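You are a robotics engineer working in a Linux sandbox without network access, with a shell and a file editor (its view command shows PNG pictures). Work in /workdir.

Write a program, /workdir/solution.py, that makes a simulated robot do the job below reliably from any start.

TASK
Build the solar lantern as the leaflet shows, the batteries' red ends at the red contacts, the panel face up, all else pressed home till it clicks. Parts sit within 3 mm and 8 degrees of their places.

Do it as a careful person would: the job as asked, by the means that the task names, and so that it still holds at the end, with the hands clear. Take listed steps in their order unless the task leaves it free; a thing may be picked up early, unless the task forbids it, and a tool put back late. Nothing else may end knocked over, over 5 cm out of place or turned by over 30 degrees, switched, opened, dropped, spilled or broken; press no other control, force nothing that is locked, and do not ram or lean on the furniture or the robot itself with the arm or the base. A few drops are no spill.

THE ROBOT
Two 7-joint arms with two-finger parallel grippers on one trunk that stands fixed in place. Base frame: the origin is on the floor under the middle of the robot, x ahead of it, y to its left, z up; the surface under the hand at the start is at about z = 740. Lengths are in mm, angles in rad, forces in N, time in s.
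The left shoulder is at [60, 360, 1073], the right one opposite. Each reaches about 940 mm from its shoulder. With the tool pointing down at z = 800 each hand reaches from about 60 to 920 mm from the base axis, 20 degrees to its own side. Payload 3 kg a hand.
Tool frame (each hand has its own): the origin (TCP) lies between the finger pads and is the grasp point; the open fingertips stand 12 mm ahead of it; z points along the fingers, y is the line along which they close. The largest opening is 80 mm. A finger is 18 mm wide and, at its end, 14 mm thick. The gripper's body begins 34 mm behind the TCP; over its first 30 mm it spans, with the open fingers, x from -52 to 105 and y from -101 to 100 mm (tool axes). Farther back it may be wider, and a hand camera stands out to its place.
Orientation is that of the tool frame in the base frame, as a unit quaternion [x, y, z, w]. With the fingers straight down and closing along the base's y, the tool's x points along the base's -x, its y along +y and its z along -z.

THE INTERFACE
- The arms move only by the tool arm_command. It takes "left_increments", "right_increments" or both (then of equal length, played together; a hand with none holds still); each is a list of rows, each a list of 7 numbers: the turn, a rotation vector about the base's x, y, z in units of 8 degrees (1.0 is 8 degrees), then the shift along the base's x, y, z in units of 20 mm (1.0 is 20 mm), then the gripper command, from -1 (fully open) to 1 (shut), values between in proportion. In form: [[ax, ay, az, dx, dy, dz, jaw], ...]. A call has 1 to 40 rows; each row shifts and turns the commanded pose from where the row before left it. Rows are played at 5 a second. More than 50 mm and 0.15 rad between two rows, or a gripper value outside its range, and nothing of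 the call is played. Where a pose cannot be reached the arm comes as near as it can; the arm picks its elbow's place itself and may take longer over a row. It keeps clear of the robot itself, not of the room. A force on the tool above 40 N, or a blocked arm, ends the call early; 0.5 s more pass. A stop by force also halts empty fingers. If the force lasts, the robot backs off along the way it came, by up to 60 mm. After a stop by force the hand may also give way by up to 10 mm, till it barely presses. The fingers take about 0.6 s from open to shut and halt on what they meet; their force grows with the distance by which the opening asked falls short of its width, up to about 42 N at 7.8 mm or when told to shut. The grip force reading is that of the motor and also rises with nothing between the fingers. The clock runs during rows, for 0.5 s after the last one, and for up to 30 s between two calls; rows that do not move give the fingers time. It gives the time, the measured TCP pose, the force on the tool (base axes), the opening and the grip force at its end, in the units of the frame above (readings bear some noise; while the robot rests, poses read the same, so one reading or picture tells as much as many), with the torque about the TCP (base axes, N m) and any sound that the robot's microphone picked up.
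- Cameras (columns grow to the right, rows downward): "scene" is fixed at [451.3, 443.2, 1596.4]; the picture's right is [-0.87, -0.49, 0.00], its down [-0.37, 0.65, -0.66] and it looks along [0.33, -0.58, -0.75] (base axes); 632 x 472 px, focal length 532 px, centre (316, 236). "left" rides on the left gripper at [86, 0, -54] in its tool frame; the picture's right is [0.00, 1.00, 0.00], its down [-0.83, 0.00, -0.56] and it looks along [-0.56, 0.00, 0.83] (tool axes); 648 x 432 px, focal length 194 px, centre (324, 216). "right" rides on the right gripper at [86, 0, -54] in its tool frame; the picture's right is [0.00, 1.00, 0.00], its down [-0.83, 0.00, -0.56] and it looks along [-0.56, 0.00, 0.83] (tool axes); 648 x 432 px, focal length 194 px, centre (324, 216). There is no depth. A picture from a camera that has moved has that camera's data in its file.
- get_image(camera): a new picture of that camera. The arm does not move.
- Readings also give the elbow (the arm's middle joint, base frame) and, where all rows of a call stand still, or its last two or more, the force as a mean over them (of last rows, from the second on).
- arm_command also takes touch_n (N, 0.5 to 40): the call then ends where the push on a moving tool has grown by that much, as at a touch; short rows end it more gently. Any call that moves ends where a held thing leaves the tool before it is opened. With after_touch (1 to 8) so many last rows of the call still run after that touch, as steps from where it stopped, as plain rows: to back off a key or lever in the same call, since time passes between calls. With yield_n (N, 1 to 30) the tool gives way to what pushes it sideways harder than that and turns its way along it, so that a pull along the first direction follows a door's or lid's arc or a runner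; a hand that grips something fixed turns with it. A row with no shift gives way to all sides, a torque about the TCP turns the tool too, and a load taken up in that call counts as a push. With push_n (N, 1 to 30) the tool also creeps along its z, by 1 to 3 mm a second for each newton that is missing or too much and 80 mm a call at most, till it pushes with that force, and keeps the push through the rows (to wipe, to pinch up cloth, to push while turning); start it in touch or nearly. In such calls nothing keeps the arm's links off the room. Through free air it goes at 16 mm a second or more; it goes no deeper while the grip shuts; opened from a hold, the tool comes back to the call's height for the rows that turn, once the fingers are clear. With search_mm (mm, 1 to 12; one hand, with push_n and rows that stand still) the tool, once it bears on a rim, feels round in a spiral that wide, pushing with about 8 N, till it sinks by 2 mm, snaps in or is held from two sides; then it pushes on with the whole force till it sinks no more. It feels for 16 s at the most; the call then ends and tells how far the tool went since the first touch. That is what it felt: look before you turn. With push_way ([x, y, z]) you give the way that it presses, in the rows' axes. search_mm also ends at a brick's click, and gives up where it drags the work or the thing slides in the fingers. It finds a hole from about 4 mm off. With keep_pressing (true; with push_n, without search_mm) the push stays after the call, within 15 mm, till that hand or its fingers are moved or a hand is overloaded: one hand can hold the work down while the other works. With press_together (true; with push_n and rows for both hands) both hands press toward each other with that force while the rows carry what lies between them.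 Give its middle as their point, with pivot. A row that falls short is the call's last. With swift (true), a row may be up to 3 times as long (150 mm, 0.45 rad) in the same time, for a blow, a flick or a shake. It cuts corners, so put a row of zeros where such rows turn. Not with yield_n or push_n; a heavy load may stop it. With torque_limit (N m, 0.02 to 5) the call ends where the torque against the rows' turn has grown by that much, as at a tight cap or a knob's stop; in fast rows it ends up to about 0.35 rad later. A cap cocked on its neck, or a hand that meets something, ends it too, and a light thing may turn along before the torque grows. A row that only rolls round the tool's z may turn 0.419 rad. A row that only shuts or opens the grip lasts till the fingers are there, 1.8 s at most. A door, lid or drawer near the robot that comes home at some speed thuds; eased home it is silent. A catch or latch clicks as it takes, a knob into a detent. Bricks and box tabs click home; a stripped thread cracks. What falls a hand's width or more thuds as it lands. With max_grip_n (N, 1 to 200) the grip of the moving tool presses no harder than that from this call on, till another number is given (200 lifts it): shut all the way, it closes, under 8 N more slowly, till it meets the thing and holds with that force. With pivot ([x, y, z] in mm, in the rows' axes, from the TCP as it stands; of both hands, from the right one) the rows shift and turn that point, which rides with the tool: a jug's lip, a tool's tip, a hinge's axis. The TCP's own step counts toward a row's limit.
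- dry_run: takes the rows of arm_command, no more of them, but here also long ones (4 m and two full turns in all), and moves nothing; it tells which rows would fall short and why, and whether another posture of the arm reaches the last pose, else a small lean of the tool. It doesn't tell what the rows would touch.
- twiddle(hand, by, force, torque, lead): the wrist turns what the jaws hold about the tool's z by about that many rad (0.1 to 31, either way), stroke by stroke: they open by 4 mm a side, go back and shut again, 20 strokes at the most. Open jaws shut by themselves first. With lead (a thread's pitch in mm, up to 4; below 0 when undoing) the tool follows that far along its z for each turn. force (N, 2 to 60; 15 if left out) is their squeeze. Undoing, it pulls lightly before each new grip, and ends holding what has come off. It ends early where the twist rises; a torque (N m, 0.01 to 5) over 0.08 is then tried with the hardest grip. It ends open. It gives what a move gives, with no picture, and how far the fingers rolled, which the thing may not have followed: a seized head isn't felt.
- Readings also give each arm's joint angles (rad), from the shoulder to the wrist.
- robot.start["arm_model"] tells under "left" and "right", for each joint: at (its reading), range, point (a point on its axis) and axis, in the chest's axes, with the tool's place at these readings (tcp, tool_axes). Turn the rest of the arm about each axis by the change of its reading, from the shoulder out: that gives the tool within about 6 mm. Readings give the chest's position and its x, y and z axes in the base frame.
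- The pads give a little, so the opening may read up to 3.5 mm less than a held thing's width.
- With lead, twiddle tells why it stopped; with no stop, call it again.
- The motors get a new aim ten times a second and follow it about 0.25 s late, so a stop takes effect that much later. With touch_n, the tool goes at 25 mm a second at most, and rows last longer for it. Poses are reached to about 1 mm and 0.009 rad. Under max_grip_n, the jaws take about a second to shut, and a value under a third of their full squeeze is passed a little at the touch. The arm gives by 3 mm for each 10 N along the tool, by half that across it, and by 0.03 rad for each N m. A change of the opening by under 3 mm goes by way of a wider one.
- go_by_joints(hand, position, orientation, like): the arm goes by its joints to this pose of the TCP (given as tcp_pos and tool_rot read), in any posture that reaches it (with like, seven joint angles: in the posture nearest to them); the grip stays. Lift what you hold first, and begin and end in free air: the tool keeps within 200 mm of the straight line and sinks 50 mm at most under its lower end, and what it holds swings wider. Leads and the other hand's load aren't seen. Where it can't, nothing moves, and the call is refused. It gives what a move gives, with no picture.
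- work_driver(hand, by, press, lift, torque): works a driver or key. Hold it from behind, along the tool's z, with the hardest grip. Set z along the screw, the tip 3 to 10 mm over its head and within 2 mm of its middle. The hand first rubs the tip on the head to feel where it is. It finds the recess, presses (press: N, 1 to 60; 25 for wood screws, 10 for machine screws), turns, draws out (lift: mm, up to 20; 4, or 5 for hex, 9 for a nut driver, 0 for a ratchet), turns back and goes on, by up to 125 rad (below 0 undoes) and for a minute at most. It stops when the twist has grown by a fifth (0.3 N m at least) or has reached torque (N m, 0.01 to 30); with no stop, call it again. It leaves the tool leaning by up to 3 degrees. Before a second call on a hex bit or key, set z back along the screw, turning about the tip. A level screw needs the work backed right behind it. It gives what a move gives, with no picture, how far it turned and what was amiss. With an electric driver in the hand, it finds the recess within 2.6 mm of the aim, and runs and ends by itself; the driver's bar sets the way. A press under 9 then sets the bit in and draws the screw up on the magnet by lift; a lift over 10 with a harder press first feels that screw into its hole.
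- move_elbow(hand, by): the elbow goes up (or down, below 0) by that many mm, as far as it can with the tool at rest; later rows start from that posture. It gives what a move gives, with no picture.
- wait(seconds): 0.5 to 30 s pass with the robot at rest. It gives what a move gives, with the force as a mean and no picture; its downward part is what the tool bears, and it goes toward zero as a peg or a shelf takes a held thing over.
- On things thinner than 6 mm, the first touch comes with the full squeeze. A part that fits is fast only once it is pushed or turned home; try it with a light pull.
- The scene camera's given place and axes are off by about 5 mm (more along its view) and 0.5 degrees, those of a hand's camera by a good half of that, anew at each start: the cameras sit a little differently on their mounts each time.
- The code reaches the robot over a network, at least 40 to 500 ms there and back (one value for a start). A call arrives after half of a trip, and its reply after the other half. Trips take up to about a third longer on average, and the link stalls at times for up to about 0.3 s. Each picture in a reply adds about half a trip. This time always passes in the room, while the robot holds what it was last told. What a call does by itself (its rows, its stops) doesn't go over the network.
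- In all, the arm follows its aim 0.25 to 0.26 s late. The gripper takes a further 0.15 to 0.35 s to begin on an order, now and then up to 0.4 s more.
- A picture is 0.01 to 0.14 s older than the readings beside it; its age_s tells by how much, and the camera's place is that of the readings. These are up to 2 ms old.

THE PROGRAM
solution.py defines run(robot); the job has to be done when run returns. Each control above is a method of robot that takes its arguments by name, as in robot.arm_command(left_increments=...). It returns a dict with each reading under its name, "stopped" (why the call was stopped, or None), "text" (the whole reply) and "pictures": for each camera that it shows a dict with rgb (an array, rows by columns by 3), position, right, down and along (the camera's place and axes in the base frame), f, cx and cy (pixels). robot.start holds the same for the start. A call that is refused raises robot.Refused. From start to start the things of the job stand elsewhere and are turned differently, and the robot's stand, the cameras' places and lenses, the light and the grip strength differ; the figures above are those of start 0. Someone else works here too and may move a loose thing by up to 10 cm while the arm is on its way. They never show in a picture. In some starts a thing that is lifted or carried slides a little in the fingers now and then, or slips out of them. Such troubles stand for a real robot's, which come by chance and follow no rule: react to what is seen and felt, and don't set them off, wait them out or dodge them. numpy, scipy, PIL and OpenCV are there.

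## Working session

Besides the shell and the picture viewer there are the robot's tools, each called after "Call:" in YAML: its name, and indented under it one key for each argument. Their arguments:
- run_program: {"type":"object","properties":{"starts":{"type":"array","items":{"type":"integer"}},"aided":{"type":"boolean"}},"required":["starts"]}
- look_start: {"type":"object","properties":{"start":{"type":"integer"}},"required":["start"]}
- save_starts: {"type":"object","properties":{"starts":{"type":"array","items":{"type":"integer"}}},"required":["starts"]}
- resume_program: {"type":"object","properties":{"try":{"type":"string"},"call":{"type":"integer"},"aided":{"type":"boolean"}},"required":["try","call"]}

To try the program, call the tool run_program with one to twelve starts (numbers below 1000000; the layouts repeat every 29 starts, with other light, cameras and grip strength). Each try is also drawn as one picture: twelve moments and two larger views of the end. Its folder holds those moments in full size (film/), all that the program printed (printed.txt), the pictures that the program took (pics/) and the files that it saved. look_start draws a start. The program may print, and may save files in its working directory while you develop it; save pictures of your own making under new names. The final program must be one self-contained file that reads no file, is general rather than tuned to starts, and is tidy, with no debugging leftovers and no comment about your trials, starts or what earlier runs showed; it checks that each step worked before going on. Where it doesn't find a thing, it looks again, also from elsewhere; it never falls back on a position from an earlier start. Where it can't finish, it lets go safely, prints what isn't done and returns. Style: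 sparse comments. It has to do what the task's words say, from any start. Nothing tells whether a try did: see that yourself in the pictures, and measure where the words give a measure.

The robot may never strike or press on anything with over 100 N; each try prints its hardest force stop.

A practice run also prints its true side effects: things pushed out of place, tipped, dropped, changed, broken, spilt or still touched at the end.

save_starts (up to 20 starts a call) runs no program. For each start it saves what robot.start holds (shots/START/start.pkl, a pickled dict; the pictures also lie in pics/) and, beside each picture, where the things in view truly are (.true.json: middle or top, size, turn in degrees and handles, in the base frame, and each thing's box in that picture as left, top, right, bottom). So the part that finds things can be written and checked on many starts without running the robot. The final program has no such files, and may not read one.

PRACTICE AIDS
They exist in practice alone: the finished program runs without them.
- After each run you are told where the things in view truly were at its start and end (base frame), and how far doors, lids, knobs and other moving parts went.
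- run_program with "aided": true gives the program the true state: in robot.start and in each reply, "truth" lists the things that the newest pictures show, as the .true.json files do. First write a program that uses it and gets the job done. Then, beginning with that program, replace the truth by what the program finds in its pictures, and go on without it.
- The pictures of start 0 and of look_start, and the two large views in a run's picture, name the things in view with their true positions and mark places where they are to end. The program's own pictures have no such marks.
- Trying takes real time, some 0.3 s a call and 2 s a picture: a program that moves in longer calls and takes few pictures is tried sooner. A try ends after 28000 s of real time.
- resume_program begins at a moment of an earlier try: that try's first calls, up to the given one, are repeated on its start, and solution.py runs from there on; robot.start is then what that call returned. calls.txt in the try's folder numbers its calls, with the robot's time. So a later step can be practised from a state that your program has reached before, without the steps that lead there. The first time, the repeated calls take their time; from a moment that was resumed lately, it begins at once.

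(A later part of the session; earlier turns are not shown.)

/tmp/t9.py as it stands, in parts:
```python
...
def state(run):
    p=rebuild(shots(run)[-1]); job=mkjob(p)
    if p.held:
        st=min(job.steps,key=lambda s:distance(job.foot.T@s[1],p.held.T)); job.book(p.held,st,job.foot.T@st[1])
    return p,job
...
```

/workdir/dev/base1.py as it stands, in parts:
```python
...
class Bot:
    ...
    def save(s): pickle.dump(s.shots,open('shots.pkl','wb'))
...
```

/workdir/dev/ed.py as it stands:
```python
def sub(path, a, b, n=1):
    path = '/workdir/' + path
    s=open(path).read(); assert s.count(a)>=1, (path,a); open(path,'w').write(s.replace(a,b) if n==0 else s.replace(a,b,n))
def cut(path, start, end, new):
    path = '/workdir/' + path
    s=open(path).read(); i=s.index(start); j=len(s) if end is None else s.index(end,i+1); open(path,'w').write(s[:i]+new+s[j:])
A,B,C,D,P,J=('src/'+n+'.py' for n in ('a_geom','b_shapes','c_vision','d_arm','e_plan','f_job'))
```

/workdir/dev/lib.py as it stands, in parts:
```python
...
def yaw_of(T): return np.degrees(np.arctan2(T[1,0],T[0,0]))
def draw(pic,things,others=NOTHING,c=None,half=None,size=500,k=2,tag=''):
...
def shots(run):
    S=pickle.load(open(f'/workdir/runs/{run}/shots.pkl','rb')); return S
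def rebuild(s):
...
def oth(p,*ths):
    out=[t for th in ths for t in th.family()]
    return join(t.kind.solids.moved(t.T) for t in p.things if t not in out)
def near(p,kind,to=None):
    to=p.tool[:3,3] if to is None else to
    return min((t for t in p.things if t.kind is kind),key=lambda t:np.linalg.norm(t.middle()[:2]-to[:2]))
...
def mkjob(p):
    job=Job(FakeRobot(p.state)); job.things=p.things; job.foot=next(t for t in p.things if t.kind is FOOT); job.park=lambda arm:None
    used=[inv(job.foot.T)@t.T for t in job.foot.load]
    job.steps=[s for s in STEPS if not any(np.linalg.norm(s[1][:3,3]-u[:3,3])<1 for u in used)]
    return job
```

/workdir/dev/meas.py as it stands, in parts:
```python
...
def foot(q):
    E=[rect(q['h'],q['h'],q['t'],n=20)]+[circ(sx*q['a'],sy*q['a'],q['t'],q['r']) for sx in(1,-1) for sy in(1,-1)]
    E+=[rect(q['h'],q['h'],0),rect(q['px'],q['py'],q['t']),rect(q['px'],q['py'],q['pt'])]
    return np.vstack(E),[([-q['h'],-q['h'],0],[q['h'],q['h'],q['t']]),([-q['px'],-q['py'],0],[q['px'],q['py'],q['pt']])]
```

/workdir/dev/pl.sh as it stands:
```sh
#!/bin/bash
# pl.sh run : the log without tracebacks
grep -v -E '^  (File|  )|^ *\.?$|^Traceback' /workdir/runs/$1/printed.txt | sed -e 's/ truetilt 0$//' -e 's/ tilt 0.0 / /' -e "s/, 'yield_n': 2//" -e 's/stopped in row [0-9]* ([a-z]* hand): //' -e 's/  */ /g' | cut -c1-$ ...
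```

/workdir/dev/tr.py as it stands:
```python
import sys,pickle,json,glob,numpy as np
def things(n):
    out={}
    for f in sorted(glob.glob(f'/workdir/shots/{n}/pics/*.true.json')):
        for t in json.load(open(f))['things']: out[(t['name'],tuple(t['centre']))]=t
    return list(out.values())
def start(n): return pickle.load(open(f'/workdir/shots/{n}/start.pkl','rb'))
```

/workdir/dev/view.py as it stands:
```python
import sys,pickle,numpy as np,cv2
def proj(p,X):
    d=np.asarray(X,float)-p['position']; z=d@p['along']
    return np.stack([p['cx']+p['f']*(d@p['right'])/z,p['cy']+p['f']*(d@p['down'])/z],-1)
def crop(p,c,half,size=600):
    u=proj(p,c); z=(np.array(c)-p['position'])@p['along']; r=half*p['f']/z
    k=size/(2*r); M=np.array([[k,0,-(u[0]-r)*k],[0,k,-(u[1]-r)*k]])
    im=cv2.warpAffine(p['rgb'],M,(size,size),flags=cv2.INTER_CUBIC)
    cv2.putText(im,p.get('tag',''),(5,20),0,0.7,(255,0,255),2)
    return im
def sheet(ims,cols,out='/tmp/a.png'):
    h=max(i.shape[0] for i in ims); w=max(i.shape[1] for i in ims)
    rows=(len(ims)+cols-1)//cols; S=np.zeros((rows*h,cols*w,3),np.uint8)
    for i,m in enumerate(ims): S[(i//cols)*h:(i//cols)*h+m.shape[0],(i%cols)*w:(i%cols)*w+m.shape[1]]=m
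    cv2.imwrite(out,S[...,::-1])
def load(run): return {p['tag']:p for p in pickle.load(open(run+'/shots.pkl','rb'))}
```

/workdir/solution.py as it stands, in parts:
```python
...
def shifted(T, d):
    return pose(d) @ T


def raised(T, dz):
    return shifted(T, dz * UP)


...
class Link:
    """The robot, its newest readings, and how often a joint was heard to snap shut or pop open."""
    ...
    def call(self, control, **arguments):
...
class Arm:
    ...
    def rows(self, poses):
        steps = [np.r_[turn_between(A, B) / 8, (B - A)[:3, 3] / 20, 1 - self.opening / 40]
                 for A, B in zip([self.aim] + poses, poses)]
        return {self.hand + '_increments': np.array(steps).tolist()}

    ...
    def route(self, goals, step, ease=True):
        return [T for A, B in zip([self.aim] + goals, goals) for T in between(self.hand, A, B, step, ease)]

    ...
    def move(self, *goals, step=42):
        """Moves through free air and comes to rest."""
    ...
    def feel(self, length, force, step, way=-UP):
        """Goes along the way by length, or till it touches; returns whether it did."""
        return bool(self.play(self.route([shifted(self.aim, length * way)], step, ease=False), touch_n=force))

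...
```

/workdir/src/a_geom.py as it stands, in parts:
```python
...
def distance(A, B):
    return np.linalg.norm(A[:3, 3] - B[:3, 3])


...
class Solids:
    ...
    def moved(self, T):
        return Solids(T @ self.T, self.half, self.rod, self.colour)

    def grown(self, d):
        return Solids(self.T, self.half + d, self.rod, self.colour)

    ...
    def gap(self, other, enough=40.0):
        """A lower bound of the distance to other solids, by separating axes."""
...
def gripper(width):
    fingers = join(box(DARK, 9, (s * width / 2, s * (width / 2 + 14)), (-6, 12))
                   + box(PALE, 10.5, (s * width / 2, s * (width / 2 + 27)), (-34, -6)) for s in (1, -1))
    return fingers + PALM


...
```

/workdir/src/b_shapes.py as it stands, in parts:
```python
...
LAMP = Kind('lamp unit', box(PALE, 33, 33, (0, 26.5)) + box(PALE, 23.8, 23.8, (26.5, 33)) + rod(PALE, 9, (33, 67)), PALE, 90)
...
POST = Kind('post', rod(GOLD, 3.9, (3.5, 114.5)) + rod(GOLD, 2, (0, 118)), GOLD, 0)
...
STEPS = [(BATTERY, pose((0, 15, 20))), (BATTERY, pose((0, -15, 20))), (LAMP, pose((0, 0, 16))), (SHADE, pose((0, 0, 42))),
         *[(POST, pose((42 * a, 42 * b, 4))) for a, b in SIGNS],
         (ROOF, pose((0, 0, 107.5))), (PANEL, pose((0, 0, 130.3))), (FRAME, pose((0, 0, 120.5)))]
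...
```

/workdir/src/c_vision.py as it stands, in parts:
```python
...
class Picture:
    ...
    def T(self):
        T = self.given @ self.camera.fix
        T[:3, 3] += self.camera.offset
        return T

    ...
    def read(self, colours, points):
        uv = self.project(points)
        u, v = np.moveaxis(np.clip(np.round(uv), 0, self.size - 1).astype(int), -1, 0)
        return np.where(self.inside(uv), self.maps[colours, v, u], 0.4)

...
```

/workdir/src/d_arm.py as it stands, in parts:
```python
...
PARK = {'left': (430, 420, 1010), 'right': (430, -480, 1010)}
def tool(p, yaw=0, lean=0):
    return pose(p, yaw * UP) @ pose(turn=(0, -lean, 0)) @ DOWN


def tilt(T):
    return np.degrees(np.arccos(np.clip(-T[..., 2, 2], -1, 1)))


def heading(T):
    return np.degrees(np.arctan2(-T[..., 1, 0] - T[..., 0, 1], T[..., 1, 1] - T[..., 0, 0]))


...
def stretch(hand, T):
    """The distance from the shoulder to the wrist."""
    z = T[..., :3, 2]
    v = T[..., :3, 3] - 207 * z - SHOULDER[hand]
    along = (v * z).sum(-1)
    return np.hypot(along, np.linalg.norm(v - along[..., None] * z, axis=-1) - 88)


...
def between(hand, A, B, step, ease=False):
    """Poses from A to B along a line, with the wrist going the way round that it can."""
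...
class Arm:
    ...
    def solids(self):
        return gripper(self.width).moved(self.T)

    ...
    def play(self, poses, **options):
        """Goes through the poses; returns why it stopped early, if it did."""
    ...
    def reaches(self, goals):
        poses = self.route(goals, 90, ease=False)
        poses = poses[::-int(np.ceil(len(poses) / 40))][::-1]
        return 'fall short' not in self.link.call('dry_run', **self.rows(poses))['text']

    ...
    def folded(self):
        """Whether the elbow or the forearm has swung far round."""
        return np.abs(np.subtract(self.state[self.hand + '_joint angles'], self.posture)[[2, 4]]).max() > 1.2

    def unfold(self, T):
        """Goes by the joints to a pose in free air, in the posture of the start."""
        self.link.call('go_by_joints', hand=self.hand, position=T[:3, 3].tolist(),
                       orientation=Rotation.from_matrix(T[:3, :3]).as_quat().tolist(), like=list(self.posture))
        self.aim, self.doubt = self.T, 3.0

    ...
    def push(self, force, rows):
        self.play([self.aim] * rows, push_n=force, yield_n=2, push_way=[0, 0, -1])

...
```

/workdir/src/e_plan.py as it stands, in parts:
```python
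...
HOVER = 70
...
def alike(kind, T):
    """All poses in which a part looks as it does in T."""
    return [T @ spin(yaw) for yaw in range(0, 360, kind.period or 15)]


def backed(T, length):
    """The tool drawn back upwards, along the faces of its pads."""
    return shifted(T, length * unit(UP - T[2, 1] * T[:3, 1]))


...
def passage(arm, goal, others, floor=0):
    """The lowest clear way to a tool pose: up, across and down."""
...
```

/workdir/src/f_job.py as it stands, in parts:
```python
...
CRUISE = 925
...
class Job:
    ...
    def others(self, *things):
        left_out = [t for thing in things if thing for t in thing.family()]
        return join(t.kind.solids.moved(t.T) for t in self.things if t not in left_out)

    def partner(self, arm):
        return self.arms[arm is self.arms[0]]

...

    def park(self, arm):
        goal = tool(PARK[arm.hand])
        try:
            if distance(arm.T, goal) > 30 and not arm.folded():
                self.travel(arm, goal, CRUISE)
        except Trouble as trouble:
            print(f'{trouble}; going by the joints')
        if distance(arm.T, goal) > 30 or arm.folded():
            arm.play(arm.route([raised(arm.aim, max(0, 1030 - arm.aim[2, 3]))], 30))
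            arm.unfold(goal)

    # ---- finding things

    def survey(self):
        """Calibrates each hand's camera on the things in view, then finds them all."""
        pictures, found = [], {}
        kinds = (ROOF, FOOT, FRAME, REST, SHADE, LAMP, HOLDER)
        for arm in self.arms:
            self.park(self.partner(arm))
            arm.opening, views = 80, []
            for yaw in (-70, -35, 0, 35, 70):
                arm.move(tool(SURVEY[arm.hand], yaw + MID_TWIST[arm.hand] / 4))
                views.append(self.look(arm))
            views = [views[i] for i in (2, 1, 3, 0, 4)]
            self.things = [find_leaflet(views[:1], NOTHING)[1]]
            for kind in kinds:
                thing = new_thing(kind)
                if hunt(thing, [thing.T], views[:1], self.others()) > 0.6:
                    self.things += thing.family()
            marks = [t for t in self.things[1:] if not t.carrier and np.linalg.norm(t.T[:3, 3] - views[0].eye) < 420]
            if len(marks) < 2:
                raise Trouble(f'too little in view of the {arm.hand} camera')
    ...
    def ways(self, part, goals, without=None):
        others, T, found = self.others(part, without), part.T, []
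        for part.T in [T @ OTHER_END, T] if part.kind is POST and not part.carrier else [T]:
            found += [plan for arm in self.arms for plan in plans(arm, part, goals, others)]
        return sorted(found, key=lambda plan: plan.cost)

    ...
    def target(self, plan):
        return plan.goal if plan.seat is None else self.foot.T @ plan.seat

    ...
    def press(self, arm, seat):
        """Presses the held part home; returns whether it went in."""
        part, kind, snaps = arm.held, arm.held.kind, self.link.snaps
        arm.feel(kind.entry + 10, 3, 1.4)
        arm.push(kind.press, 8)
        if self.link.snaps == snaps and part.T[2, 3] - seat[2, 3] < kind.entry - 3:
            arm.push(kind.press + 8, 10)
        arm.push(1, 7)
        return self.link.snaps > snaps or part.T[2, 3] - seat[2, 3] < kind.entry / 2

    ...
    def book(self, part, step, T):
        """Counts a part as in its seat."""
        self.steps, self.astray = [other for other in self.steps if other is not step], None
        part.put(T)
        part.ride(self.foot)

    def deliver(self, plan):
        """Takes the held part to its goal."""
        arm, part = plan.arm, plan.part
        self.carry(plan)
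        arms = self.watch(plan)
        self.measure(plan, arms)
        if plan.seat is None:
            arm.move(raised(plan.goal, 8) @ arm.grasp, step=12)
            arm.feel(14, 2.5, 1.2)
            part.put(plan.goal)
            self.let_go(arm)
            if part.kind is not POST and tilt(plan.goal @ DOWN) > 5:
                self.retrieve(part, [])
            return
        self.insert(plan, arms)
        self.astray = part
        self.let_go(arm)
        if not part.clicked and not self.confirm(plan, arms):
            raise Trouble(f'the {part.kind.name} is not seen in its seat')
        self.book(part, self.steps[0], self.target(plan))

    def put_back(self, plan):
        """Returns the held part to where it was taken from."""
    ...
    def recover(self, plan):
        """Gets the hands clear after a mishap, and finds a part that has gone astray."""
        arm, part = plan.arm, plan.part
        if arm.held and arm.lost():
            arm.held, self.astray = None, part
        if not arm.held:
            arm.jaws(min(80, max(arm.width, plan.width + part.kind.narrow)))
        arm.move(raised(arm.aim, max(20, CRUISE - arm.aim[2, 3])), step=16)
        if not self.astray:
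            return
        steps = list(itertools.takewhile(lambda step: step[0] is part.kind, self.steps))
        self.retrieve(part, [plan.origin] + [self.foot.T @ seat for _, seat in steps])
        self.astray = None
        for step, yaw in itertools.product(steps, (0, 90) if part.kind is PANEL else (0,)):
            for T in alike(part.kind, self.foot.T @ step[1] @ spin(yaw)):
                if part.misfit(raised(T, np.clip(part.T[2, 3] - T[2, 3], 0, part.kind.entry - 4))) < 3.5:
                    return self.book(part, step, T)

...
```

```bash
cd /workdir; export OMP_NUM_THREADS=1; cat > /tmp/a.py <<'E'
exec(open('/workdir/dev/lib.py').read())
S=shots('030_start24'); p=rebuild(S[-1]); job=mkjob(p)
for t in p.things: print(t.kind.name,t.T[:3,3],round(yaw_of(t.T)))
lamp=near(p,LAMP); goals=alike(LAMP,job.foot.T@STEPS[2][1])
for pl in job.ways(lamp,goals):
    pick=lamp.T@pl.grasp; over=backed(pick,max(HOVER,900-pick[2,3])); o=job.others()
    print(pl.arm.hand,pl.cost,heading(pick),tilt(pick),pick[:3,3],stretch(pl.arm.hand,over),gripper(pl.opening).moved(over).gap(o,30),gripper(80).moved(over).gap(o,30))
    arm=pl.arm; arm.aim=tool(PARK[arm.hand]); arm.opening=pl.opening
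    print([ (round(gripper(80).moved(T).gap(o,30)),round(float(stretch(arm.hand,T)))) for T in between(arm.hand,arm.aim,over,30)])
S=shots('030_start32'); ims=[]
for i in (59,60,61,62,63,64,65,66,67,68,74,75):
    p=rebuild(S[i]); ims.append(draw(p,[p.held],oth(p,p.held),c=p.held.T[:3,3]+(0,0,30),half=55,size=400,tag=p.tag))
from PIL import Image
Image.fromarray(np.vstack([np.hstack(ims[i:i+4]) for i in (0,4,8)])).save('/tmp/a.png')
E
python3 /tmp/a.py
```

```text
leaflet [906.94  91.14 740.  ] -92
foot [ 735.86 -104.63  740.  ] -73
parts rest [609.98  76.58 740.  ] -76
battery [ 722.2  -108.78  782.74] -73
battery [ 750.24 -100.35  760.  ] -73
solar panel [621.02  32.96 755.  ] -76
shade [801.66 151.91 740.  ] 3
lamp unit [823.86  38.52 740.  ] 72
roof [ 629.58 -272.89  740.  ] 35
panel frame [ 699.44 -428.72  740.  ] 29
post holder [ 805.94 -315.39  740.  ] 84
post [ 800.07 -375.1   745.  ] 84
post [ 803.98 -335.29  745.  ] 84
post [ 807.89 -295.48  745.  ] 84
post [ 811.8  -255.68  745.  ] 84
left 7.944585582363852 -3.034382132218442 20.001121246411603 [823.86  38.52 800.  ] 679.1147589512271 30 30
[(30, 331), (30, 342), (30, 354), (30, 368), (30, 384), (30, 400), (30, 418), (30, 436), (30, 455), (30, 475), (30, 496), (30, 517), (30, 539), (30, 562), (30, 584), (30, 608), (30, 631), (30, 655), (30, 679)]
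left 8.070195928147806 -3.0343889198343597 15.001121246609932 [823.86  38.52 800.  ] 693.1776307907543 30 30
[(30, 332), (30, 344), (30, 357), (30, 373), (30, 389), (30, 406), (30, 425), (30, 444), (30, 464), (30, 485), (30, 506), (30, 528), (30, 550), (30, 573), (30, 597), (30, 620), (30, 644), (30, 669), (30, 693)]
left 8.097505812865911 -33.03448457453477 20.0010469990627 [823.86  38.52 800.  ] 676.3265248394873 30 30
[(30, 331), (30, 342), (30, 354), (30, 368), (30, 384), (30, 400), (30, 418), (30, 436), (30, 455), (30, 475), (30, 495), (30, 516), (30, 538), (30, 560), (30, 582), (30, 605), (30, 629), (30, 652), (30, 676)]
left 8.196286269322522 -18.034434215212062 20.00112236436877 [823.86  38.52 800.  ] 675.5352531065006 30 30
[(30, 331), (30, 342), (30, 354), (30, 368), (30, 384), (30, 400), (30, 417), (30, 436), (30, 455), (30, 475), (30, 495), (30, 516), (30, 538), (30, 560), (30, 582), (30, 605), (30, 628), (30, 652), (30, 676)]
right 10.706724356449438 26.96574453535296 25.000895069111273 [823.86  38.52 800.  ] 694.6982560776806 30 30
[(30, 337), (30, 342), (30, 348), (30, 356), (30, 366), (30, 377), (30, 389), (30, 403), (30, 417), (30, 433), (30, 449), (30, 466), (30, 485), (30, 503), (30, 523), (30, 543), (30, 563), (30, 584), (30, 605), (30, 627), (30, 649), (30, 672), (30, 695)]
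right 10.731195020625755 26.96574453535296 25.000895069111273 [823.86  38.52 800.  ] 694.6982560776806 30 30
[(30, 337), (30, 342), (30, 348), (30, 356), (30, 366), (30, 377), (30, 389), (30, 403), (30, 417), (30, 433), (30, 449), (30, 466), (30, 485), (30, 503), (30, 523), (30, 543), (30, 563), (30, 584), (30, 605), (30, 627), (30, 649), (30, 672), (30, 695)]
right 10.889050167529168 41.965790663892044 25.000685421798607 [823.86  38.52 800.  ] 697.0542130150104 30 30
[(30, 337), (30, 342), (30, 348), (30, 356), (30, 366), (30, 377), (30, 389), (30, 403), (30, 417), (30, 433), (30, 449), (30, 467), (30, 485), (30, 504), (30, 523), (30, 543), (30, 564), (30, 585), (30, 607), (30, 629), (30, 651), (30, 674), (30, 697)]
right 10.90960868799807 26.96574453535296 25.000895069111273 [822.35  37.75 799.63] 693.0087893473338 30 30
[(30, 337), (30, 342), (30, 349), (30, 358), (30, 368), (30, 380), (30, 393), (30, 407), (30, 423), (30, 439), (30, 457), (30, 475), (30, 495), (30, 514), (30, 535), (30, 556), (30, 578), (30, 600), (30, 623), (30, 646), (30, 669), (30, 693)]
```

View /tmp/a.png

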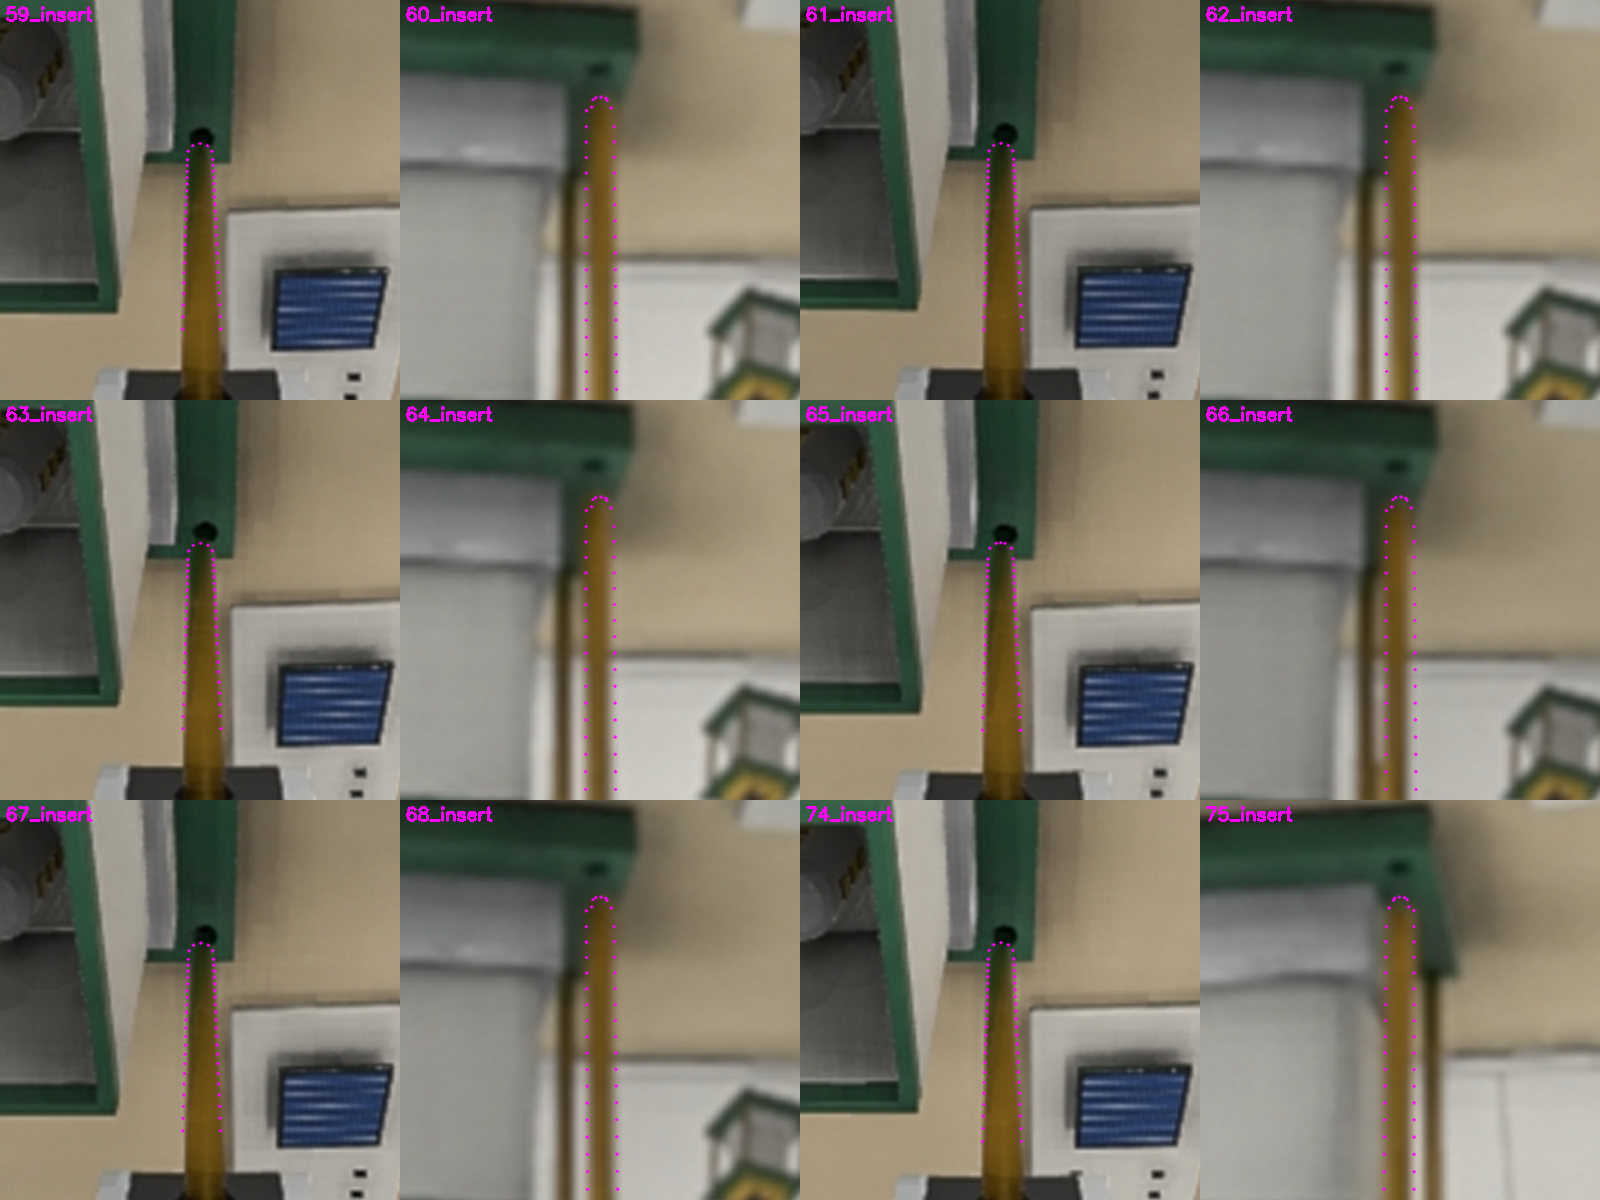

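```bash
cd /workdir; dev/pl.sh 030_start26 200 | awk '/PLAN batt/{n++} n==2' | head -36; cat > /tmp/x.py <<'E'

def run(robot):
    link = Link(robot); arm = Arm(link, 'right'); arm.opening = 0
    home = arm.T.copy(); home[:2, 3] = (674.0, -18.4)
    for d in [(2.5, 0), (0, 2.8), (-2, -2)]:
        arm.move(raised(arm.aim, 3), step=3); arm.move(shifted(home, (*d, 0)), step=3)
        print('touch', arm.feel(22, 3, 1.4), arm.T[:3, 3])
        t = link.state['time']
        r = link.call('arm_command', **arm.rows([arm.aim] * 8), push_n=3, search_mm=4, push_way=[0, 0, -1])
        print(r['time'] - t, arm.T[:3, 3], r.get('heard'), r['stopped'], [l for l in r['text'].split('\n') if ':' not in l[:22]])
        arm.aim = arm.T
        if r.get('heard'): break
        arm.move(raised(arm.aim, home[2, 3] - arm.aim[2, 3]), step=2)
    print(' ' * 3000)
E
cat src/[a-y]_*.py /tmp/x.py > solution.py; sed -n 210,214p runs/030_start32/calls.txt
```

```text
[122|168] PLAN battery left last=True cost 5.5 lean 0 then 0 tilted 0 to [728.1 -54. 760. ] call 51
[126|173] pic 17 sure 0.98 parts rest at [648.4 145.1 747.5] yaw -90.7 tilt 0.0
[129|176] pic 18 sure 0.86 parts rest at [648.8 144.2 747.5] yaw -90.3 tilt 0.0
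[132|179] #57 l {'touch_n': 4} at [649.3, 205.3, 763.1] F [0.1, -0.4, 0.4] w 29.9 
[144|192] pic 19 sure 0.83 foot at [741.5 -58. 756.5] yaw -101.0 tilt 0.0
[150|198] watch [(array([566.4, -58.3, 866.4]), 0, 40)] worker -101
[150|201] pic 21 foot 0.78 at [741.5 -57.8 756.5] yaw -100.9 tilt 0.0
[150|201] held 0.82 w 12.8 slid [-0.8 -0.4 -1.2] [ 0. -0.1 0.1] battery at [728.1 -55. 818.1] yaw -100.8 tilt 0.2
[154|208] pic 23 foot 0.74 at [741.9 -57.8 756.5] yaw -101.1 tilt 0.0
[154|208] held 0.83 w 12.8 slid [-0.3 -0.4 -0.8] [0. 0.3 0.1] battery at [727.9 -56.1 789.1] yaw -100.8 tilt 0.4
[157|213] #71 l {'touch_n': 3} at [719.5, -54.8, 774.9] F [-1.2, -0.8, -0.3] w 12.5 touch; t
[159|216] #72 l {'push_n': 12} at [720.5, -54.6, 772.6] F [-2.3, 1.7, 10.0] w 12.5 
[162|218] #73 l {'push_n': 20} at [720.5, -54.6, 772.6] F [-2.2, 0.0, 9.6] w 12.5 
[163|221] #74 l {'push_n': 1} at [720.3, -54.4, 772.7] F [-0.6, 0.8, 1.0] w 12.5 
[169|228] CONFIRM True clicked False sure 0.75 misfit 3.9 battery at [721.6 -55.3 770.1] yaw -102.6 tilt 1.9
[169|228] THUMB battery 8
[177|232] UNFOLD right [-0.178, -0.41, -0.138, 2.66, -0.066, 0.888, -0.267]
[181|237] #84 l {'touch_n': 2} at [723.9, -47.9, 790.1] F [-0.4, -0.7, 0.1] w 0.0 touch; 
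[184|239] #85 l {'touch_n': 2} at [722.9, -47.9, 789.7] F [-0.4, -0.2, 0.5] w 0.0 touch; t
[186|240] #86 l {'touch_n': 2} at [723.0, -47.9, 789.7] F [-0.1, -0.3, 1.3] w 0.0 touch; t
[187|242] #87 l {'touch_n': 2.5} at [723.0, -48.0, 789.7] F [0.0, 0.5, 0.9] w 0.0 touch; t
[189|244] #88 l {'touch_n': 2.5} at [723.2, -48.0, 789.6] F [0.0, 0.5, 0.6] w 0.0 touch; t
[191|247] #89 l {'touch_n': 3} at [722.5, -48.3, 789.5] F [0.4, 0.0, -0.1] w 0.0 touch; t
[193|249] #90 l {'touch_n': 3} at [722.7, -47.9, 789.4] F [0.1, 0.1, 0.9] w 0.0 touch; t
[195|251] #91 l {'touch_n': 3} at [722.8, -48.0, 789.4] F [0.0, 0.6, 0.7] w 0.0 touch; t
[196|253] #92 l {'touch_n': 3.5} at [722.8, -48.1, 789.4] F [0.2, -0.1, 0.5] w 0.0 touch; t
[198|255] #93 l {'touch_n': 3.5} at [722.9, -48.2, 789.4] F [-0.2, 0.6, 1.1] w 0.0 touch; t
[201|257] #94 l {'touch_n': 4} at [722.1, -47.9, 789.5] F [-0.1, 1.1, -0.2] w 0.0 touch; t
[202|260] #95 l {'touch_n': 4} at [722.3, -48.1, 789.5] F [-0.1, 0.0, 0.8] w 0.0 touch; t
[204|263] #96 l {'touch_n': 4.5} at [724.1, -48.4, 788.9] F [-0.5, -0.6, 0.7] w 0.0 touch; 
[207|265] #97 l {'touch_n': 5} at [723.4, -47.9, 788.3] F [0.9, -0.7, 0.4] w 0.0 touch; t
[210|268] #98 l {'touch_n': 6} at [723.5, -48.7, 786.5] F [-0.2, -0.4, 0.4] w 0.0 snap touch; 
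[217|271] FILLED battery snaps 2 pops 0
[217|271] PLAN lamp unit left last=True cost 3.2 lean 10 then 10 tilted 0 to [736.3 -57.9 756. ] call 100
[224|277] pic 26 sure 0.98 lamp unit at [781.8 69.9 774. ] yaw 18.2 tilt 0.0
[227|280] pic 27 sure 0.98 lamp unit at [782.2 69.9 774. ] yaw 18.1 tilt 0.0
210 422.8 s get_image
211 423.2 s get_image
212 425.9 s arm_command
213 427.5 s arm_command
214 429.9 s arm_command
```

Call:
resume_program:
  try: "030_start32"
  call: 212

```text
start 32: the program ran to its end; ended at 438 s after 4 calls; force stops 0; side effects: sl post1 is still touched; picture: runs/031_start32/film.png
truly, at the start (base frame, mm): lantern foot middle [712.0, -67.0, 756.0], turned -97.0 degrees; lantern solar panel middle [633.0, 64.0, 756.0], turned -95.0 degrees; red-ended battery middle [642.0, 168.0, 753.0], turned -5.0 degrees; red-ended battery middle [638.0, 123.0, 753.0], turned -5.0 degrees; lamp unit middle [826.0, -57.0, 774.0], turned -79.0 degrees; opal shade middle [775.0, 173.0, 776.0], turned -111.0 degrees; corner post middle [837.0, -276.0, 804.0], turned -116.0 degrees; corner post middle [819.0, -312.0, 804.0], turned -116.0 degrees; corner post middle [801.0, -348.0, 804.0], turned -116.0 degrees; corner post middle [783.0, -384.0, 804.0], turned -116.0 degrees; lantern roof middle [676.0, -293.0, 754.0], turned -84.0 degrees; panel frame middle [585.0, -400.0, 748.0], turned -87.0 degrees; parts rest middle [637.0, 108.0, 747.0], turned -95.0 degrees; post holder middle [810.0, -330.0, 752.0], turned -116.0 degrees
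truly, at the end (base frame, mm): lantern foot middle [710.0, -66.0, 756.0], turned -97.0 degrees; lantern solar panel middle [633.0, 64.0, 756.0], turned -95.0 degrees; red-ended battery middle [696.0, -64.0, 767.0], turned -97.0 degrees; red-ended battery middle [725.0, -68.0, 767.0], turned -97.0 degrees; lamp unit middle [710.0, -66.0, 790.0], turned -97.0 degrees; opal shade middle [710.0, -66.0, 818.0], turned -97.0 degrees; corner post middle [837.0, -276.0, 804.0], turned -116.0 degrees; corner post middle [674.0, -18.0, 803.0], turned -97.0 degrees; corner post middle [747.0, -113.0, 803.0], turned -97.0 degrees; corner post middle [757.0, -29.0, 803.0], turned -97.0 degrees; lantern roof middle [676.0, -293.0, 754.0], turned -84.0 degrees; panel frame middle [585.0, -400.0, 748.0], turned -87.0 degrees; parts rest middle [637.0, 107.0, 747.0], turned -95.0 degrees; leaflet middle [1011.0, -35.0, 873.0], turned -93.0 degrees; post holder middle [810.0, -330.0, 752.0], turned -116.0 degrees
```

```bash
cd /workdir; head -c 1500 runs/031_start32/printed.txt; cat runs/031_start32/calls.txt | tail -5; sed -n 64,72p runs/030_start26/calls.txt; cat > /tmp/a.py <<'E'
exec(open('/workdir/dev/lib.py').read())
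S=shots('030_start26')
for i in (20,22,23,24): s=S[i]; print(s['tag'],s['call'],[ (k,v) for k,v in s['state'].items() if 'tcp' in k or 'joint' in k or 'elbow' in k])
import pickle; st=pickle.load(open('/workdir/shots/0/start.pkl','rb')); print([j['range'] for j in st['arm_model']['left']['joints']] if 'joints' in st['arm_model']['left'] else st['arm_model']['left'])
E
python3 /tmp/a.py
```

```text
touch True [676.8 -17.5 860.3]
7.899999999999977 [673.7 -16.3 848.3] snap stopped in row 8 (right hand): it sank and bears again, or is held from two sides; the commanded pose is now the measured one ["right joints allow a turn about the tool's z of: [3.316, -3.142]", 'the right tool went since the first touch: [-3.0, 1.3, -11.9]', 'stopped in row 8 (right hand): it sank and bears again, or is held from two sides; the commanded pose is now the measured one']
                                                                                                                                                                                                                                                                                                                                                                                                                                                                                                                                                                                                                                                                                                                                                                                                                                                                                                                                                                                                                                                                             212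 425.9 s arm_command
213 427.1 s arm_command
214 428.3 s arm_command
215 430.0 s arm_command
216 437.9 s arm_command
64 150.4 s arm_command
65 150.8 s get_image
66 151.4 s get_image
67 153.7 s arm_command
68 154.1 s get_image
69 154.7 s get_image
70 157.1 s arm_command
71 159.4 s arm_command
72 161.8 s arm_command
20_deliver 65 [('left_tcp_pos', [728.6, -54.6, 822.8]), ('left_joint angles', [0.276, 1.196, 0.548, 0.92, -0.564, 1.145, -1.007]), ('left_elbow', [355.3, 232.6, 1122.5]), ('right_tcp_pos', [566.4, -58.3, 866.4]), ('right_joint angles', [-0.368, 0.597, 0.941, 2.225, -1.895, 0.709, 2.025]), ('right_elbow', [287.4, -376.2, 1307.8]), ("right joints allow a turn about the tool's z of", [0.175, -0.873]), ("left joints allow a turn about the tool's z of", [2.618, -3.316])]
22_insert 68 [('left_tcp_pos', [728.2, -56.2, 794.2]), ('left_joint angles', [0.293, 1.25, 0.532, 0.887, -0.567, 1.119, -1.011]), ('left_elbow', [356.3, 226.8, 1104.0]), ('right_tcp_pos', [566.3, -58.3, 866.4]), ('right_joint angles', [-0.368, 0.597, 0.941, 2.225, -1.895, 0.709, 2.025]), ('right_elbow', [287.4, -376.2, 1307.8]), ("right joints allow a turn about the tool's z of", [0.175, -0.873]), ("left joints allow a turn about the tool's z of", [2.618, -3.316])]
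23_insert 69 [('left_tcp_pos', [728.2, -56.2, 794.2]), ('left_joint angles', [0.293, 1.25, 0.532, 0.887, -0.567, 1.119, -1.011]), ('left_elbow', [356.3, 226.8, 1104.0]), ('right_tcp_pos', [566.3, -58.3, 866.4]), ('right_joint angles', [-0.368, 0.597, 0.941, 2.225, -1.895, 0.709, 2.025]), ('right_elbow', [287.4, -376.2, 1307.8]), ("right joints allow a turn about the tool's z of", [0.175, -0.873]), ("left joints allow a turn about the tool's z of", [2.618, -3.316])]
24_confirm 77 [('left_tcp_pos', [719.8, -54.4, 842.6]), ('left_joint angles', [0.581, 1.082, -0.045, 0.948, 0.063, 1.15, -1.236]), ('left_elbow', [328.2, 190.6, 1144.8]), ('right_tcp_pos', [566.3, -57.8, 866.5]), ('right_joint angles', [-0.367, 0.597, 0.941, 2.225, -1.894, 0.709, 2.025]), ('right_elbow', [287.4, -376.2, 1307.8]), ("right joints allow a turn about the tool's z of", [0.175, -0.873]), ("left joints allow a turn about the tool's z of", [2.618, -3.491])]
{'at': [0.48066, -0.05219, 0.10577, 2.315, 0.00733, 0.8786, 0.58172], 'range': [[-2.86234, 2.86234], [-1.72788, 1.72788], [-2.86234, 2.86234], [0.10472, 3.03687], [-2.86234, 2.86234], [-0.57596, 3.12414], [-3.64774, 2.07694]], 'point': [[60.0, 360.0, 0.0], [60.0, 360.0, 0.0], [45.4, 367.6, 315.6], [114.0, 322.0, 319.8], [404.7, 130.1, 138.3], [404.7, 130.1, 138.3], [478.2, 81.8, 31.3]], 'axis': [[0.0, 0.0, -1.0], [0.4624, 0.8867, 0.0], [0.0462, -0.0241, -0.9986], [0.5533, 0.833, 0.0055], [-0.6432, 0.423, 0.6383], [0.5494, 0.8356, -0.0002], [0.0001, 0.0001, 1.0]], 'slides': [False, False, False, False, False, False, False], 'tcp': [478.2, 81.8, -68.7], 'tool_axes': [[-1.0, -0.0001, 0.0001], [-0.0001, 1.0, -0.0001], [-0.0001, -0.0001, -1.0]]}
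```

```bash
cd /workdir; cat > /tmp/x.py <<'E'

def run(robot):
    link = Link(robot); arm = Arm(link, 'left'); arm.opening = 0
    print(robot.start['text'])
    for goal in [raised(arm.T, 8), shifted(arm.T, (8, 0, 8)), shifted(arm.T, (8, 0, 0))]:
        r = link.call('arm_command', **arm.rows(arm.route([goal], 3))); print(r['text']); arm.aim = arm.T
    print(' ' * 3000)
E
cat src/[a-y]_*.py /tmp/x.py > solution.py
```

```text
(no output)
```

Call:
resume_program:
  try: "030_start26"
  call: 70

```text
start 26: the program ran to its end; ended at 163 s after 3 calls; force stops 0; side effects: sl cell0 is still touched; picture: runs/032_start26/film.png
truly, at the start (base frame, mm): lantern foot middle [742.0, -57.0, 756.0], turned -101.0 degrees; lantern solar panel middle [648.0, 101.0, 756.0], turned -91.0 degrees; red-ended battery middle [649.0, 205.0, 753.0], turned -1.0 degrees; red-ended battery middle [648.0, 160.0, 753.0], turned -1.0 degrees; lamp unit middle [782.0, 70.0, 774.0], turned -71.0 degrees; opal shade middle [845.0, 193.0, 776.0], turned -90.0 degrees; corner post middle [786.0, -245.0, 804.0], turned -77.0 degrees; corner post middle [795.0, -284.0, 804.0], turned -77.0 degrees; corner post middle [804.0, -323.0, 804.0], turned -77.0 degrees; corner post middle [814.0, -362.0, 804.0], turned -77.0 degrees; lantern roof middle [646.0, -256.0, 754.0], turned -93.0 degrees; panel frame middle [668.0, -381.0, 748.0], turned -63.0 degrees; parts rest middle [648.0, 145.0, 747.0], turned -91.0 degrees; post holder middle [800.0, -304.0, 752.0], turned -77.0 degrees
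truly, at the end (base frame, mm): lantern foot middle [742.0, -57.0, 756.0], turned -101.0 degrees; lantern solar panel middle [648.0, 101.0, 756.0], turned -91.0 degrees; red-ended battery middle [736.0, -55.0, 785.0], turned -101.0 degrees; red-ended battery middle [757.0, -60.0, 767.0], turned -101.0 degrees; lamp unit middle [782.0, 70.0, 774.0], turned -71.0 degrees; opal shade middle [845.0, 193.0, 776.0], turned -90.0 degrees; corner post middle [786.0, -245.0, 804.0], turned -77.0 degrees; corner post middle [795.0, -284.0, 804.0], turned -77.0 degrees; corner post middle [804.0, -323.0, 804.0], turned -77.0 degrees; corner post middle [814.0, -362.0, 804.0], turned -77.0 degrees; lantern roof middle [646.0, -256.0, 754.0], turned -93.0 degrees; panel frame middle [668.0, -381.0, 748.0], turned -63.0 degrees; parts rest middle [648.0, 144.0, 747.0], turned -91.0 degrees; post holder middle [800.0, -304.0, 752.0], turned -77.0 degrees; leaflet middle [982.0, -230.0, 873.0], turned -97.0 degrees
```

```bash
cd /workdir; head -c 4500 runs/032_start26/printed.txt
```

```text
time: 157.1
left_tcp_pos: [728.4, -55.0, 790.1]
left_tool_rot: [0.77, 0.638, 0.001, 0.001]
left_wrist_force: [0.7, 0.5, -0.2]
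left_wrist_torque: [-0.02, -0.01, -0.01]
left_grip_width: 12.8
left_finger_force: 36.3
left_joint angles: [0.295, 1.258, 0.531, 0.881, -0.567, 1.115, -1.012]
left_elbow: [357.7, 225.2, 1100.8]
right_tcp_pos: [566.4, -58.4, 866.4]
right_tool_rot: [0.003, 0.94, -0.002, 0.34]
right_wrist_force: [0.6, 0.1, 0.5]
right_wrist_torque: [-0.01, -0.01, 0.01]
right_grip_width: 79.8
right_finger_force: 0.1
right_joint angles: [-0.368, 0.597, 0.941, 2.225, -1.895, 0.709, 2.025]
right_elbow: [285.5, -377.2, 1307.4]
left joints allow a turn about the tool's z of: [2.618, -3.316]
chest position: [-0.0, -0.0, 1073.0]
chest axes: [[1.0, 0.0, 0.0], [0.0, 1.0, 0.0], [0.0, 0.0, 1.0]]
time: 159.0
left_tcp_pos: [728.8, -54.4, 798.2]
left_tool_rot: [0.77, 0.638, -0.003, 0.0]
left_wrist_force: [0.1, 0.1, -0.5]
left_wrist_torque: [-0.03, 0.0, -0.01]
left_grip_width: 12.8
left_finger_force: 36.0
left_joint angles: [0.29, 1.248, 0.536, 0.881, -0.56, 1.131, -1.019]
left_elbow: [356.3, 228.0, 1103.2]
right_tcp_pos: [566.4, -58.3, 866.4]
right_tool_rot: [0.003, 0.94, -0.002, 0.34]
right_wrist_force: [0.0, 0.1, 0.6]
right_wrist_torque: [-0.04, 0.03, -0.02]
right_grip_width: 79.8
right_finger_force: 0.1
right_joint angles: [-0.368, 0.597, 0.941, 2.225, -1.895, 0.709, 2.025]
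right_elbow: [285.5, -377.2, 1307.4]
left joints allow a turn about the tool's z of: [2.618, -3.316]
chest position: [-0.0, -0.0, 1073.0]
chest axes: [[1.0, 0.0, 0.0], [0.0, 1.0, 0.0], [0.0, 0.0, 1.0]]
time: 160.7
left_tcp_pos: [735.6, -55.5, 798.0]
left_tool_rot: [0.77, 0.638, 0.001, 0.001]
left_wrist_force: [0.3, 0.4, -0.3]
left_wrist_torque: [-0.02, -0.03, 0.0]
left_grip_width: 12.8
left_finger_force: 35.9
left_joint angles: [0.312, 1.283, 0.529, 0.805, -0.559, 1.155, -1.037]
left_elbow: [355.5, 219.9, 1093.6]
right_tcp_pos: [566.4, -58.4, 866.5]
right_tool_rot: [0.003, 0.94, -0.002, 0.34]
right_wrist_force: [0.6, -0.3, 0.4]
right_wrist_torque: [-0.05, 0.04, -0.02]
right_grip_width: 79.8
right_finger_force: 0.0
right_joint angles: [-0.368, 0.597, 0.941, 2.225, -1.895, 0.709, 2.025]
right_elbow: [285.5, -377.2, 1307.4]
left joints allow a turn about the tool's z of: [2.618, -3.316]
chest position: [-0.0, -0.0, 1073.0]
chest axes: [[1.0, 0.0, 0.0], [0.0, 1.0, 0.0], [0.0, 0.0, 1.0]]
time: 162.6
left_tcp_pos: [735.7, -55.1, 790.2]
left_tool_rot: [0.77, 0.638, 0.001, 0.001]
left_wrist_force: [0.6, 0.7, 0.3]
left_wrist_torque: [0.0, -0.02, -0.02]
left_grip_width: 12.8
left_finger_force: 35.9
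left_joint angles: [0.318, 1.299, 0.524, 0.792, -0.559, 1.15, -1.038]
left_elbow: [353.8, 216.8, 1085.0]
right_tcp_pos: [566.4, -58.4, 866.4]
right_tool_rot: [0.003, 0.94, -0.002, 0.34]
right_wrist_force: [-0.6, 0.2, 0.0]
right_wrist_torque: [0.01, 0.0, 0.03]
right_grip_width: 79.8
right_finger_force: 0.0
right_joint angles: [-0.368, 0.597, 0.941, 2.225, -1.895, 0.709, 2.025]
right_elbow: [285.5, -377.2, 1307.4]
left joints allow a turn about the tool's z of: [2.618, -3.316]
chest position: [-0.0, -0.0, 1073.0]
chest axes: [[1.0, 0.0, 0.0], [0.0, 1.0, 0.0], [0.0, 0.0, 1.0]]
                                                                                                                                                                                                                                                                                                                                                                                                                                                                                                                                                                                                                                                                                                                                                                                                                                                                                                                                                                                                                                                                                                                                                                                                                                                                                                                                                                            
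```

```bash
cd /workdir; python3 - <<'E'
exec(open('dev/ed.py').read())
cut(J,"    def park(self, arm):","    # ---- finding things",'''    def park(self, arm):
        goal = tool(PARK[arm.hand])
        if distance(arm.T, goal) > 30:
            way = passage(arm, goal, self.others() + self.partner(arm).solids().grown(10), CRUISE)
            arm.play(arm.route(way if way and arm.reaches(way) else [raised(arm.aim, max(0, 1030 - arm.aim[2, 3]))], 42))
        if distance(arm.T, goal) > 30 or arm.folded():
            arm.unfold(goal)

''')
sub(J,'''        arm.push(kind.press, 8)
        if self.link.snaps == snaps and part.T[2, 3] - seat[2, 3] < kind.entry - 3:''','''        arm.push(kind.press, 8)
        if kind is POST and self.link.snaps == snaps and part.T[2, 3] - seat[2, 3] > kind.entry - 3:
            arm.play([arm.aim] * 8, push_n=kind.press, search_mm=4, push_way=[0, 0, -1])
        if self.link.snaps == snaps and part.T[2, 3] - seat[2, 3] < kind.entry - 3:''')
E
grep -n "def unfold" -A6 src/d_arm.py; grep -h UNFOLD runs/030*/printed.txt | cut -c1-100 | head -30
```

```text
153:    def unfold(self, T):
154-        """Goes by the joints to a pose in free air, in the posture of the start."""
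155-        self.link.call('go_by_joints', hand=self.hand, position=T[:3, 3].tolist(),
156-                       orientation=Rotation.from_matrix(T[:3, :3]).as_quat().tolist(), like=list(self.posture))
157-        self.aim, self.doubt = self.T, 3.0
158-
159-    def feel(self, length, force, step, way=-UP):
[103|143]   UNFOLD left [0.218, -0.489, -0.384, 2.7, -0.227, 0.909, 0.016]
[114|161]   UNFOLD left [0.22, -0.487, -0.387, 2.698, -0.223, 0.911, 0.017]
[177|229]   UNFOLD left [0.215, -0.485, -0.382, 2.697, -0.22, 0.909, 0.012]
[352|415]   UNFOLD left [0.218, -0.489, -0.384, 2.697, -0.225, 0.913, 0.012]
[722|777]   UNFOLD right [-0.124, -0.414, -0.192, 2.66, -0.096, 0.89, -0.241]
[122|168]   UNFOLD left [-0.319, -0.459, 0.161, 2.7, 0.091, 0.895, -0.232]
[177|232]   UNFOLD right [-0.178, -0.41, -0.138, 2.66, -0.066, 0.888, -0.267]
[396|460]   UNFOLD left [-0.314, -0.459, 0.154, 2.702, 0.091, 0.892, -0.232]
[450|522]   UNFOLD left [-0.316, -0.459, 0.157, 2.698, 0.087, 0.901, -0.229]
[561|630]   UNFOLD left [-0.318, -0.461, 0.157, 2.702, 0.096, 0.895, -0.237]
[683|734]   UNFOLD left [-0.318, -0.457, 0.159, 2.698, 0.089, 0.899, -0.23]
[732|782]   UNFOLD left [-0.316, -0.459, 0.157, 2.7, 0.087, 0.899, -0.232]
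[122|178]   UNFOLD right [-0.138, -0.412, -0.178, 2.66, -0.089, 0.89, -0.243]
[214|275]   UNFOLD left [0.157, -0.475, -0.325, 2.697, -0.182, 0.906, -0.023]
[482|590]   UNFOLD left [0.178, -0.482, -0.344, 2.7, -0.195, 0.906, -0.009]
[591|694]   UNFOLD left [0.162, -0.478, -0.328, 2.7, -0.187, 0.906, -0.016]
[640|729]   UNFOLD right [-0.133, -0.41, -0.182, 2.658, -0.093, 0.894, -0.243]
[176|208]   UNFOLD left [0.773, -0.724, -0.918, 2.662, -0.646, 1.072, 0.34]
[349|376]   UNFOLD left [0.773, -0.723, -0.92, 2.662, -0.641, 1.072, 0.34]
[458|497]   UNFOLD left [0.773, -0.726, -0.918, 2.663, -0.646, 1.07, 0.34]
[510|552]   UNFOLD left [0.777, -0.724, -0.92, 2.66, -0.641, 1.075, 0.342]
[616|645]   UNFOLD left [0.771, -0.723, -0.916, 2.662, -0.641, 1.07, 0.344]
[770|772]   UNFOLD right [-0.169, -0.414, -0.147, 2.663, -0.075, 0.883, -0.255]
[118|162]   UNFOLD left [-0.351, -0.459, 0.194, 2.698, 0.11, 0.899, -0.248]
[170|224]   UNFOLD left [-0.365, -0.463, 0.206, 2.702, 0.119, 0.895, -0.253]
[177|228]   UNFOLD right [-0.326, -0.408, 0.014, 2.663, 0.005, 0.883, -0.318]
[344|415]   UNFOLD left [-0.344, -0.461, 0.185, 2.7, 0.105, 0.901, -0.239]
[394|471]   UNFOLD left [-0.351, -0.463, 0.194, 2.702, 0.108, 0.897, -0.246]
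[528|632]   UNFOLD left [-0.356, -0.461, 0.199, 2.7, 0.115, 0.897, -0.248]
[710|801]   UNFOLD left [-0.351, -0.461, 0.19, 2.698, 0.113, 0.901, -0.253]
```

```bash
cd /workdir; python3 - <<'E'
exec(open('dev/ed.py').read())
sub(J,"way = passage(arm, goal, self.others() + self.partner(arm).solids().grown(10), CRUISE)","way = passage(arm, goal, self.others(arm.held) + self.partner(arm).solids().grown(10), CRUISE)")
sub(J,"""        self.book(part, self.steps[0], self.target(plan))
""","""        self.book(part, self.steps[0], self.target(plan))
        self.park(self.partner(arm))
""")
sub(J,"""        if not self.astray:
            return
        steps =""","""        self.park(self.partner(arm))
        if not arm.held:
            self.park(arm)
        if not self.astray:
            return
        steps =""")
E
export OMP_NUM_THREADS=1; for k in BATTERY SHADE; do (timeout 560 python3 dev/mc.py $k 12 1 > /tmp/mc_$k.txt 2>&1 &) ; done; sleep 240; cat /tmp/mc_BATTERY.txt /tmp/mc_SHADE.txt
```

```text
0 [-84.  80.] x619 tilt 0 gap 27: DIRECT(0>0) 0s
1 [-12. 144.] x691 tilt 0 gap 18: DIRECT(0>0) 0s
2 [-120.   80.] x606 tilt 0 gap 1: rake[  28. -106.] DIRECT(0>0) 2s
3 [-155.   86.] x604 tilt 0 gap 53: DIRECT(0>0) 0s
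4 [-40. 114.] x663 tilt 0 gap 1: rake[-18. -30.] DIRECT(0>0) 2s
5 [-99. -28.] x604 tilt 0 gap 8: DIRECT(0>0) 0s
6 [-63. 114.] x643 tilt 0 gap 13: DIRECT(0>0) 0s
7 [-43.  93.] x663 tilt 0 gap 10: DIRECT(0>0) 0s
8 [-80.  16.] x623 tilt 0 gap 0: DIRECT(0>0) 0s
9 [ -9. 118.] x717 tilt 0 gap 18: DIRECT(5>5) 0s
10 [-46. 248.] x659 tilt 0 gap 0: rake[35.  0.] relay(batt,0) DIRECT(0>0) 3s
11 [-141.  192.] x633 tilt 0 gap 11: relay(batt,0) DIRECT(0>0) 2s
battery 12 of 12
0 [ 81. 140.] x783 tilt 0 gap 66: DIRECT(5>5) 0s
1 [ 24. 184.] x798 tilt 180 gap 37: relay(shad,65) DIRECT(40>50) 3s
2 [ 63. 114.] x770 tilt 180 gap 42: relay(shad,65) DIRECT(30>60) 2s
3 [ 49. 233.] x774 tilt 180 gap 72: relay(shad,65) DIRECT(5>85) 2s
4 [ 18. 114.] x763 tilt 180 gap 22: relay(shad,65) DIRECT(50>40) 3s
5 [ 6. 92.] x714 tilt 180 gap 3: relay(shad,65) DIRECT(50>40) 4s
6 [38. 90.] x745 tilt 180 gap 12: relay(shad,65) DIRECT(30>60) 2s
7 [ 23. 251.] x729 tilt 0 gap 48: DIRECT(10>10) 0s
8 [ 61. 137.] x770 tilt 0 gap 14: DIRECT(10>10) 0s
9 [-104.  113.] x670 tilt 90 gap 45: DIRECT(20>70) 2s
10 [ 96. 113.] x804 tilt 90 gap 45: DIRECT(30>60) 1s
11 [  5. 113.] x765 tilt 90 gap 12: DIRECT(0>90) 0s
shade 12 of 12
```

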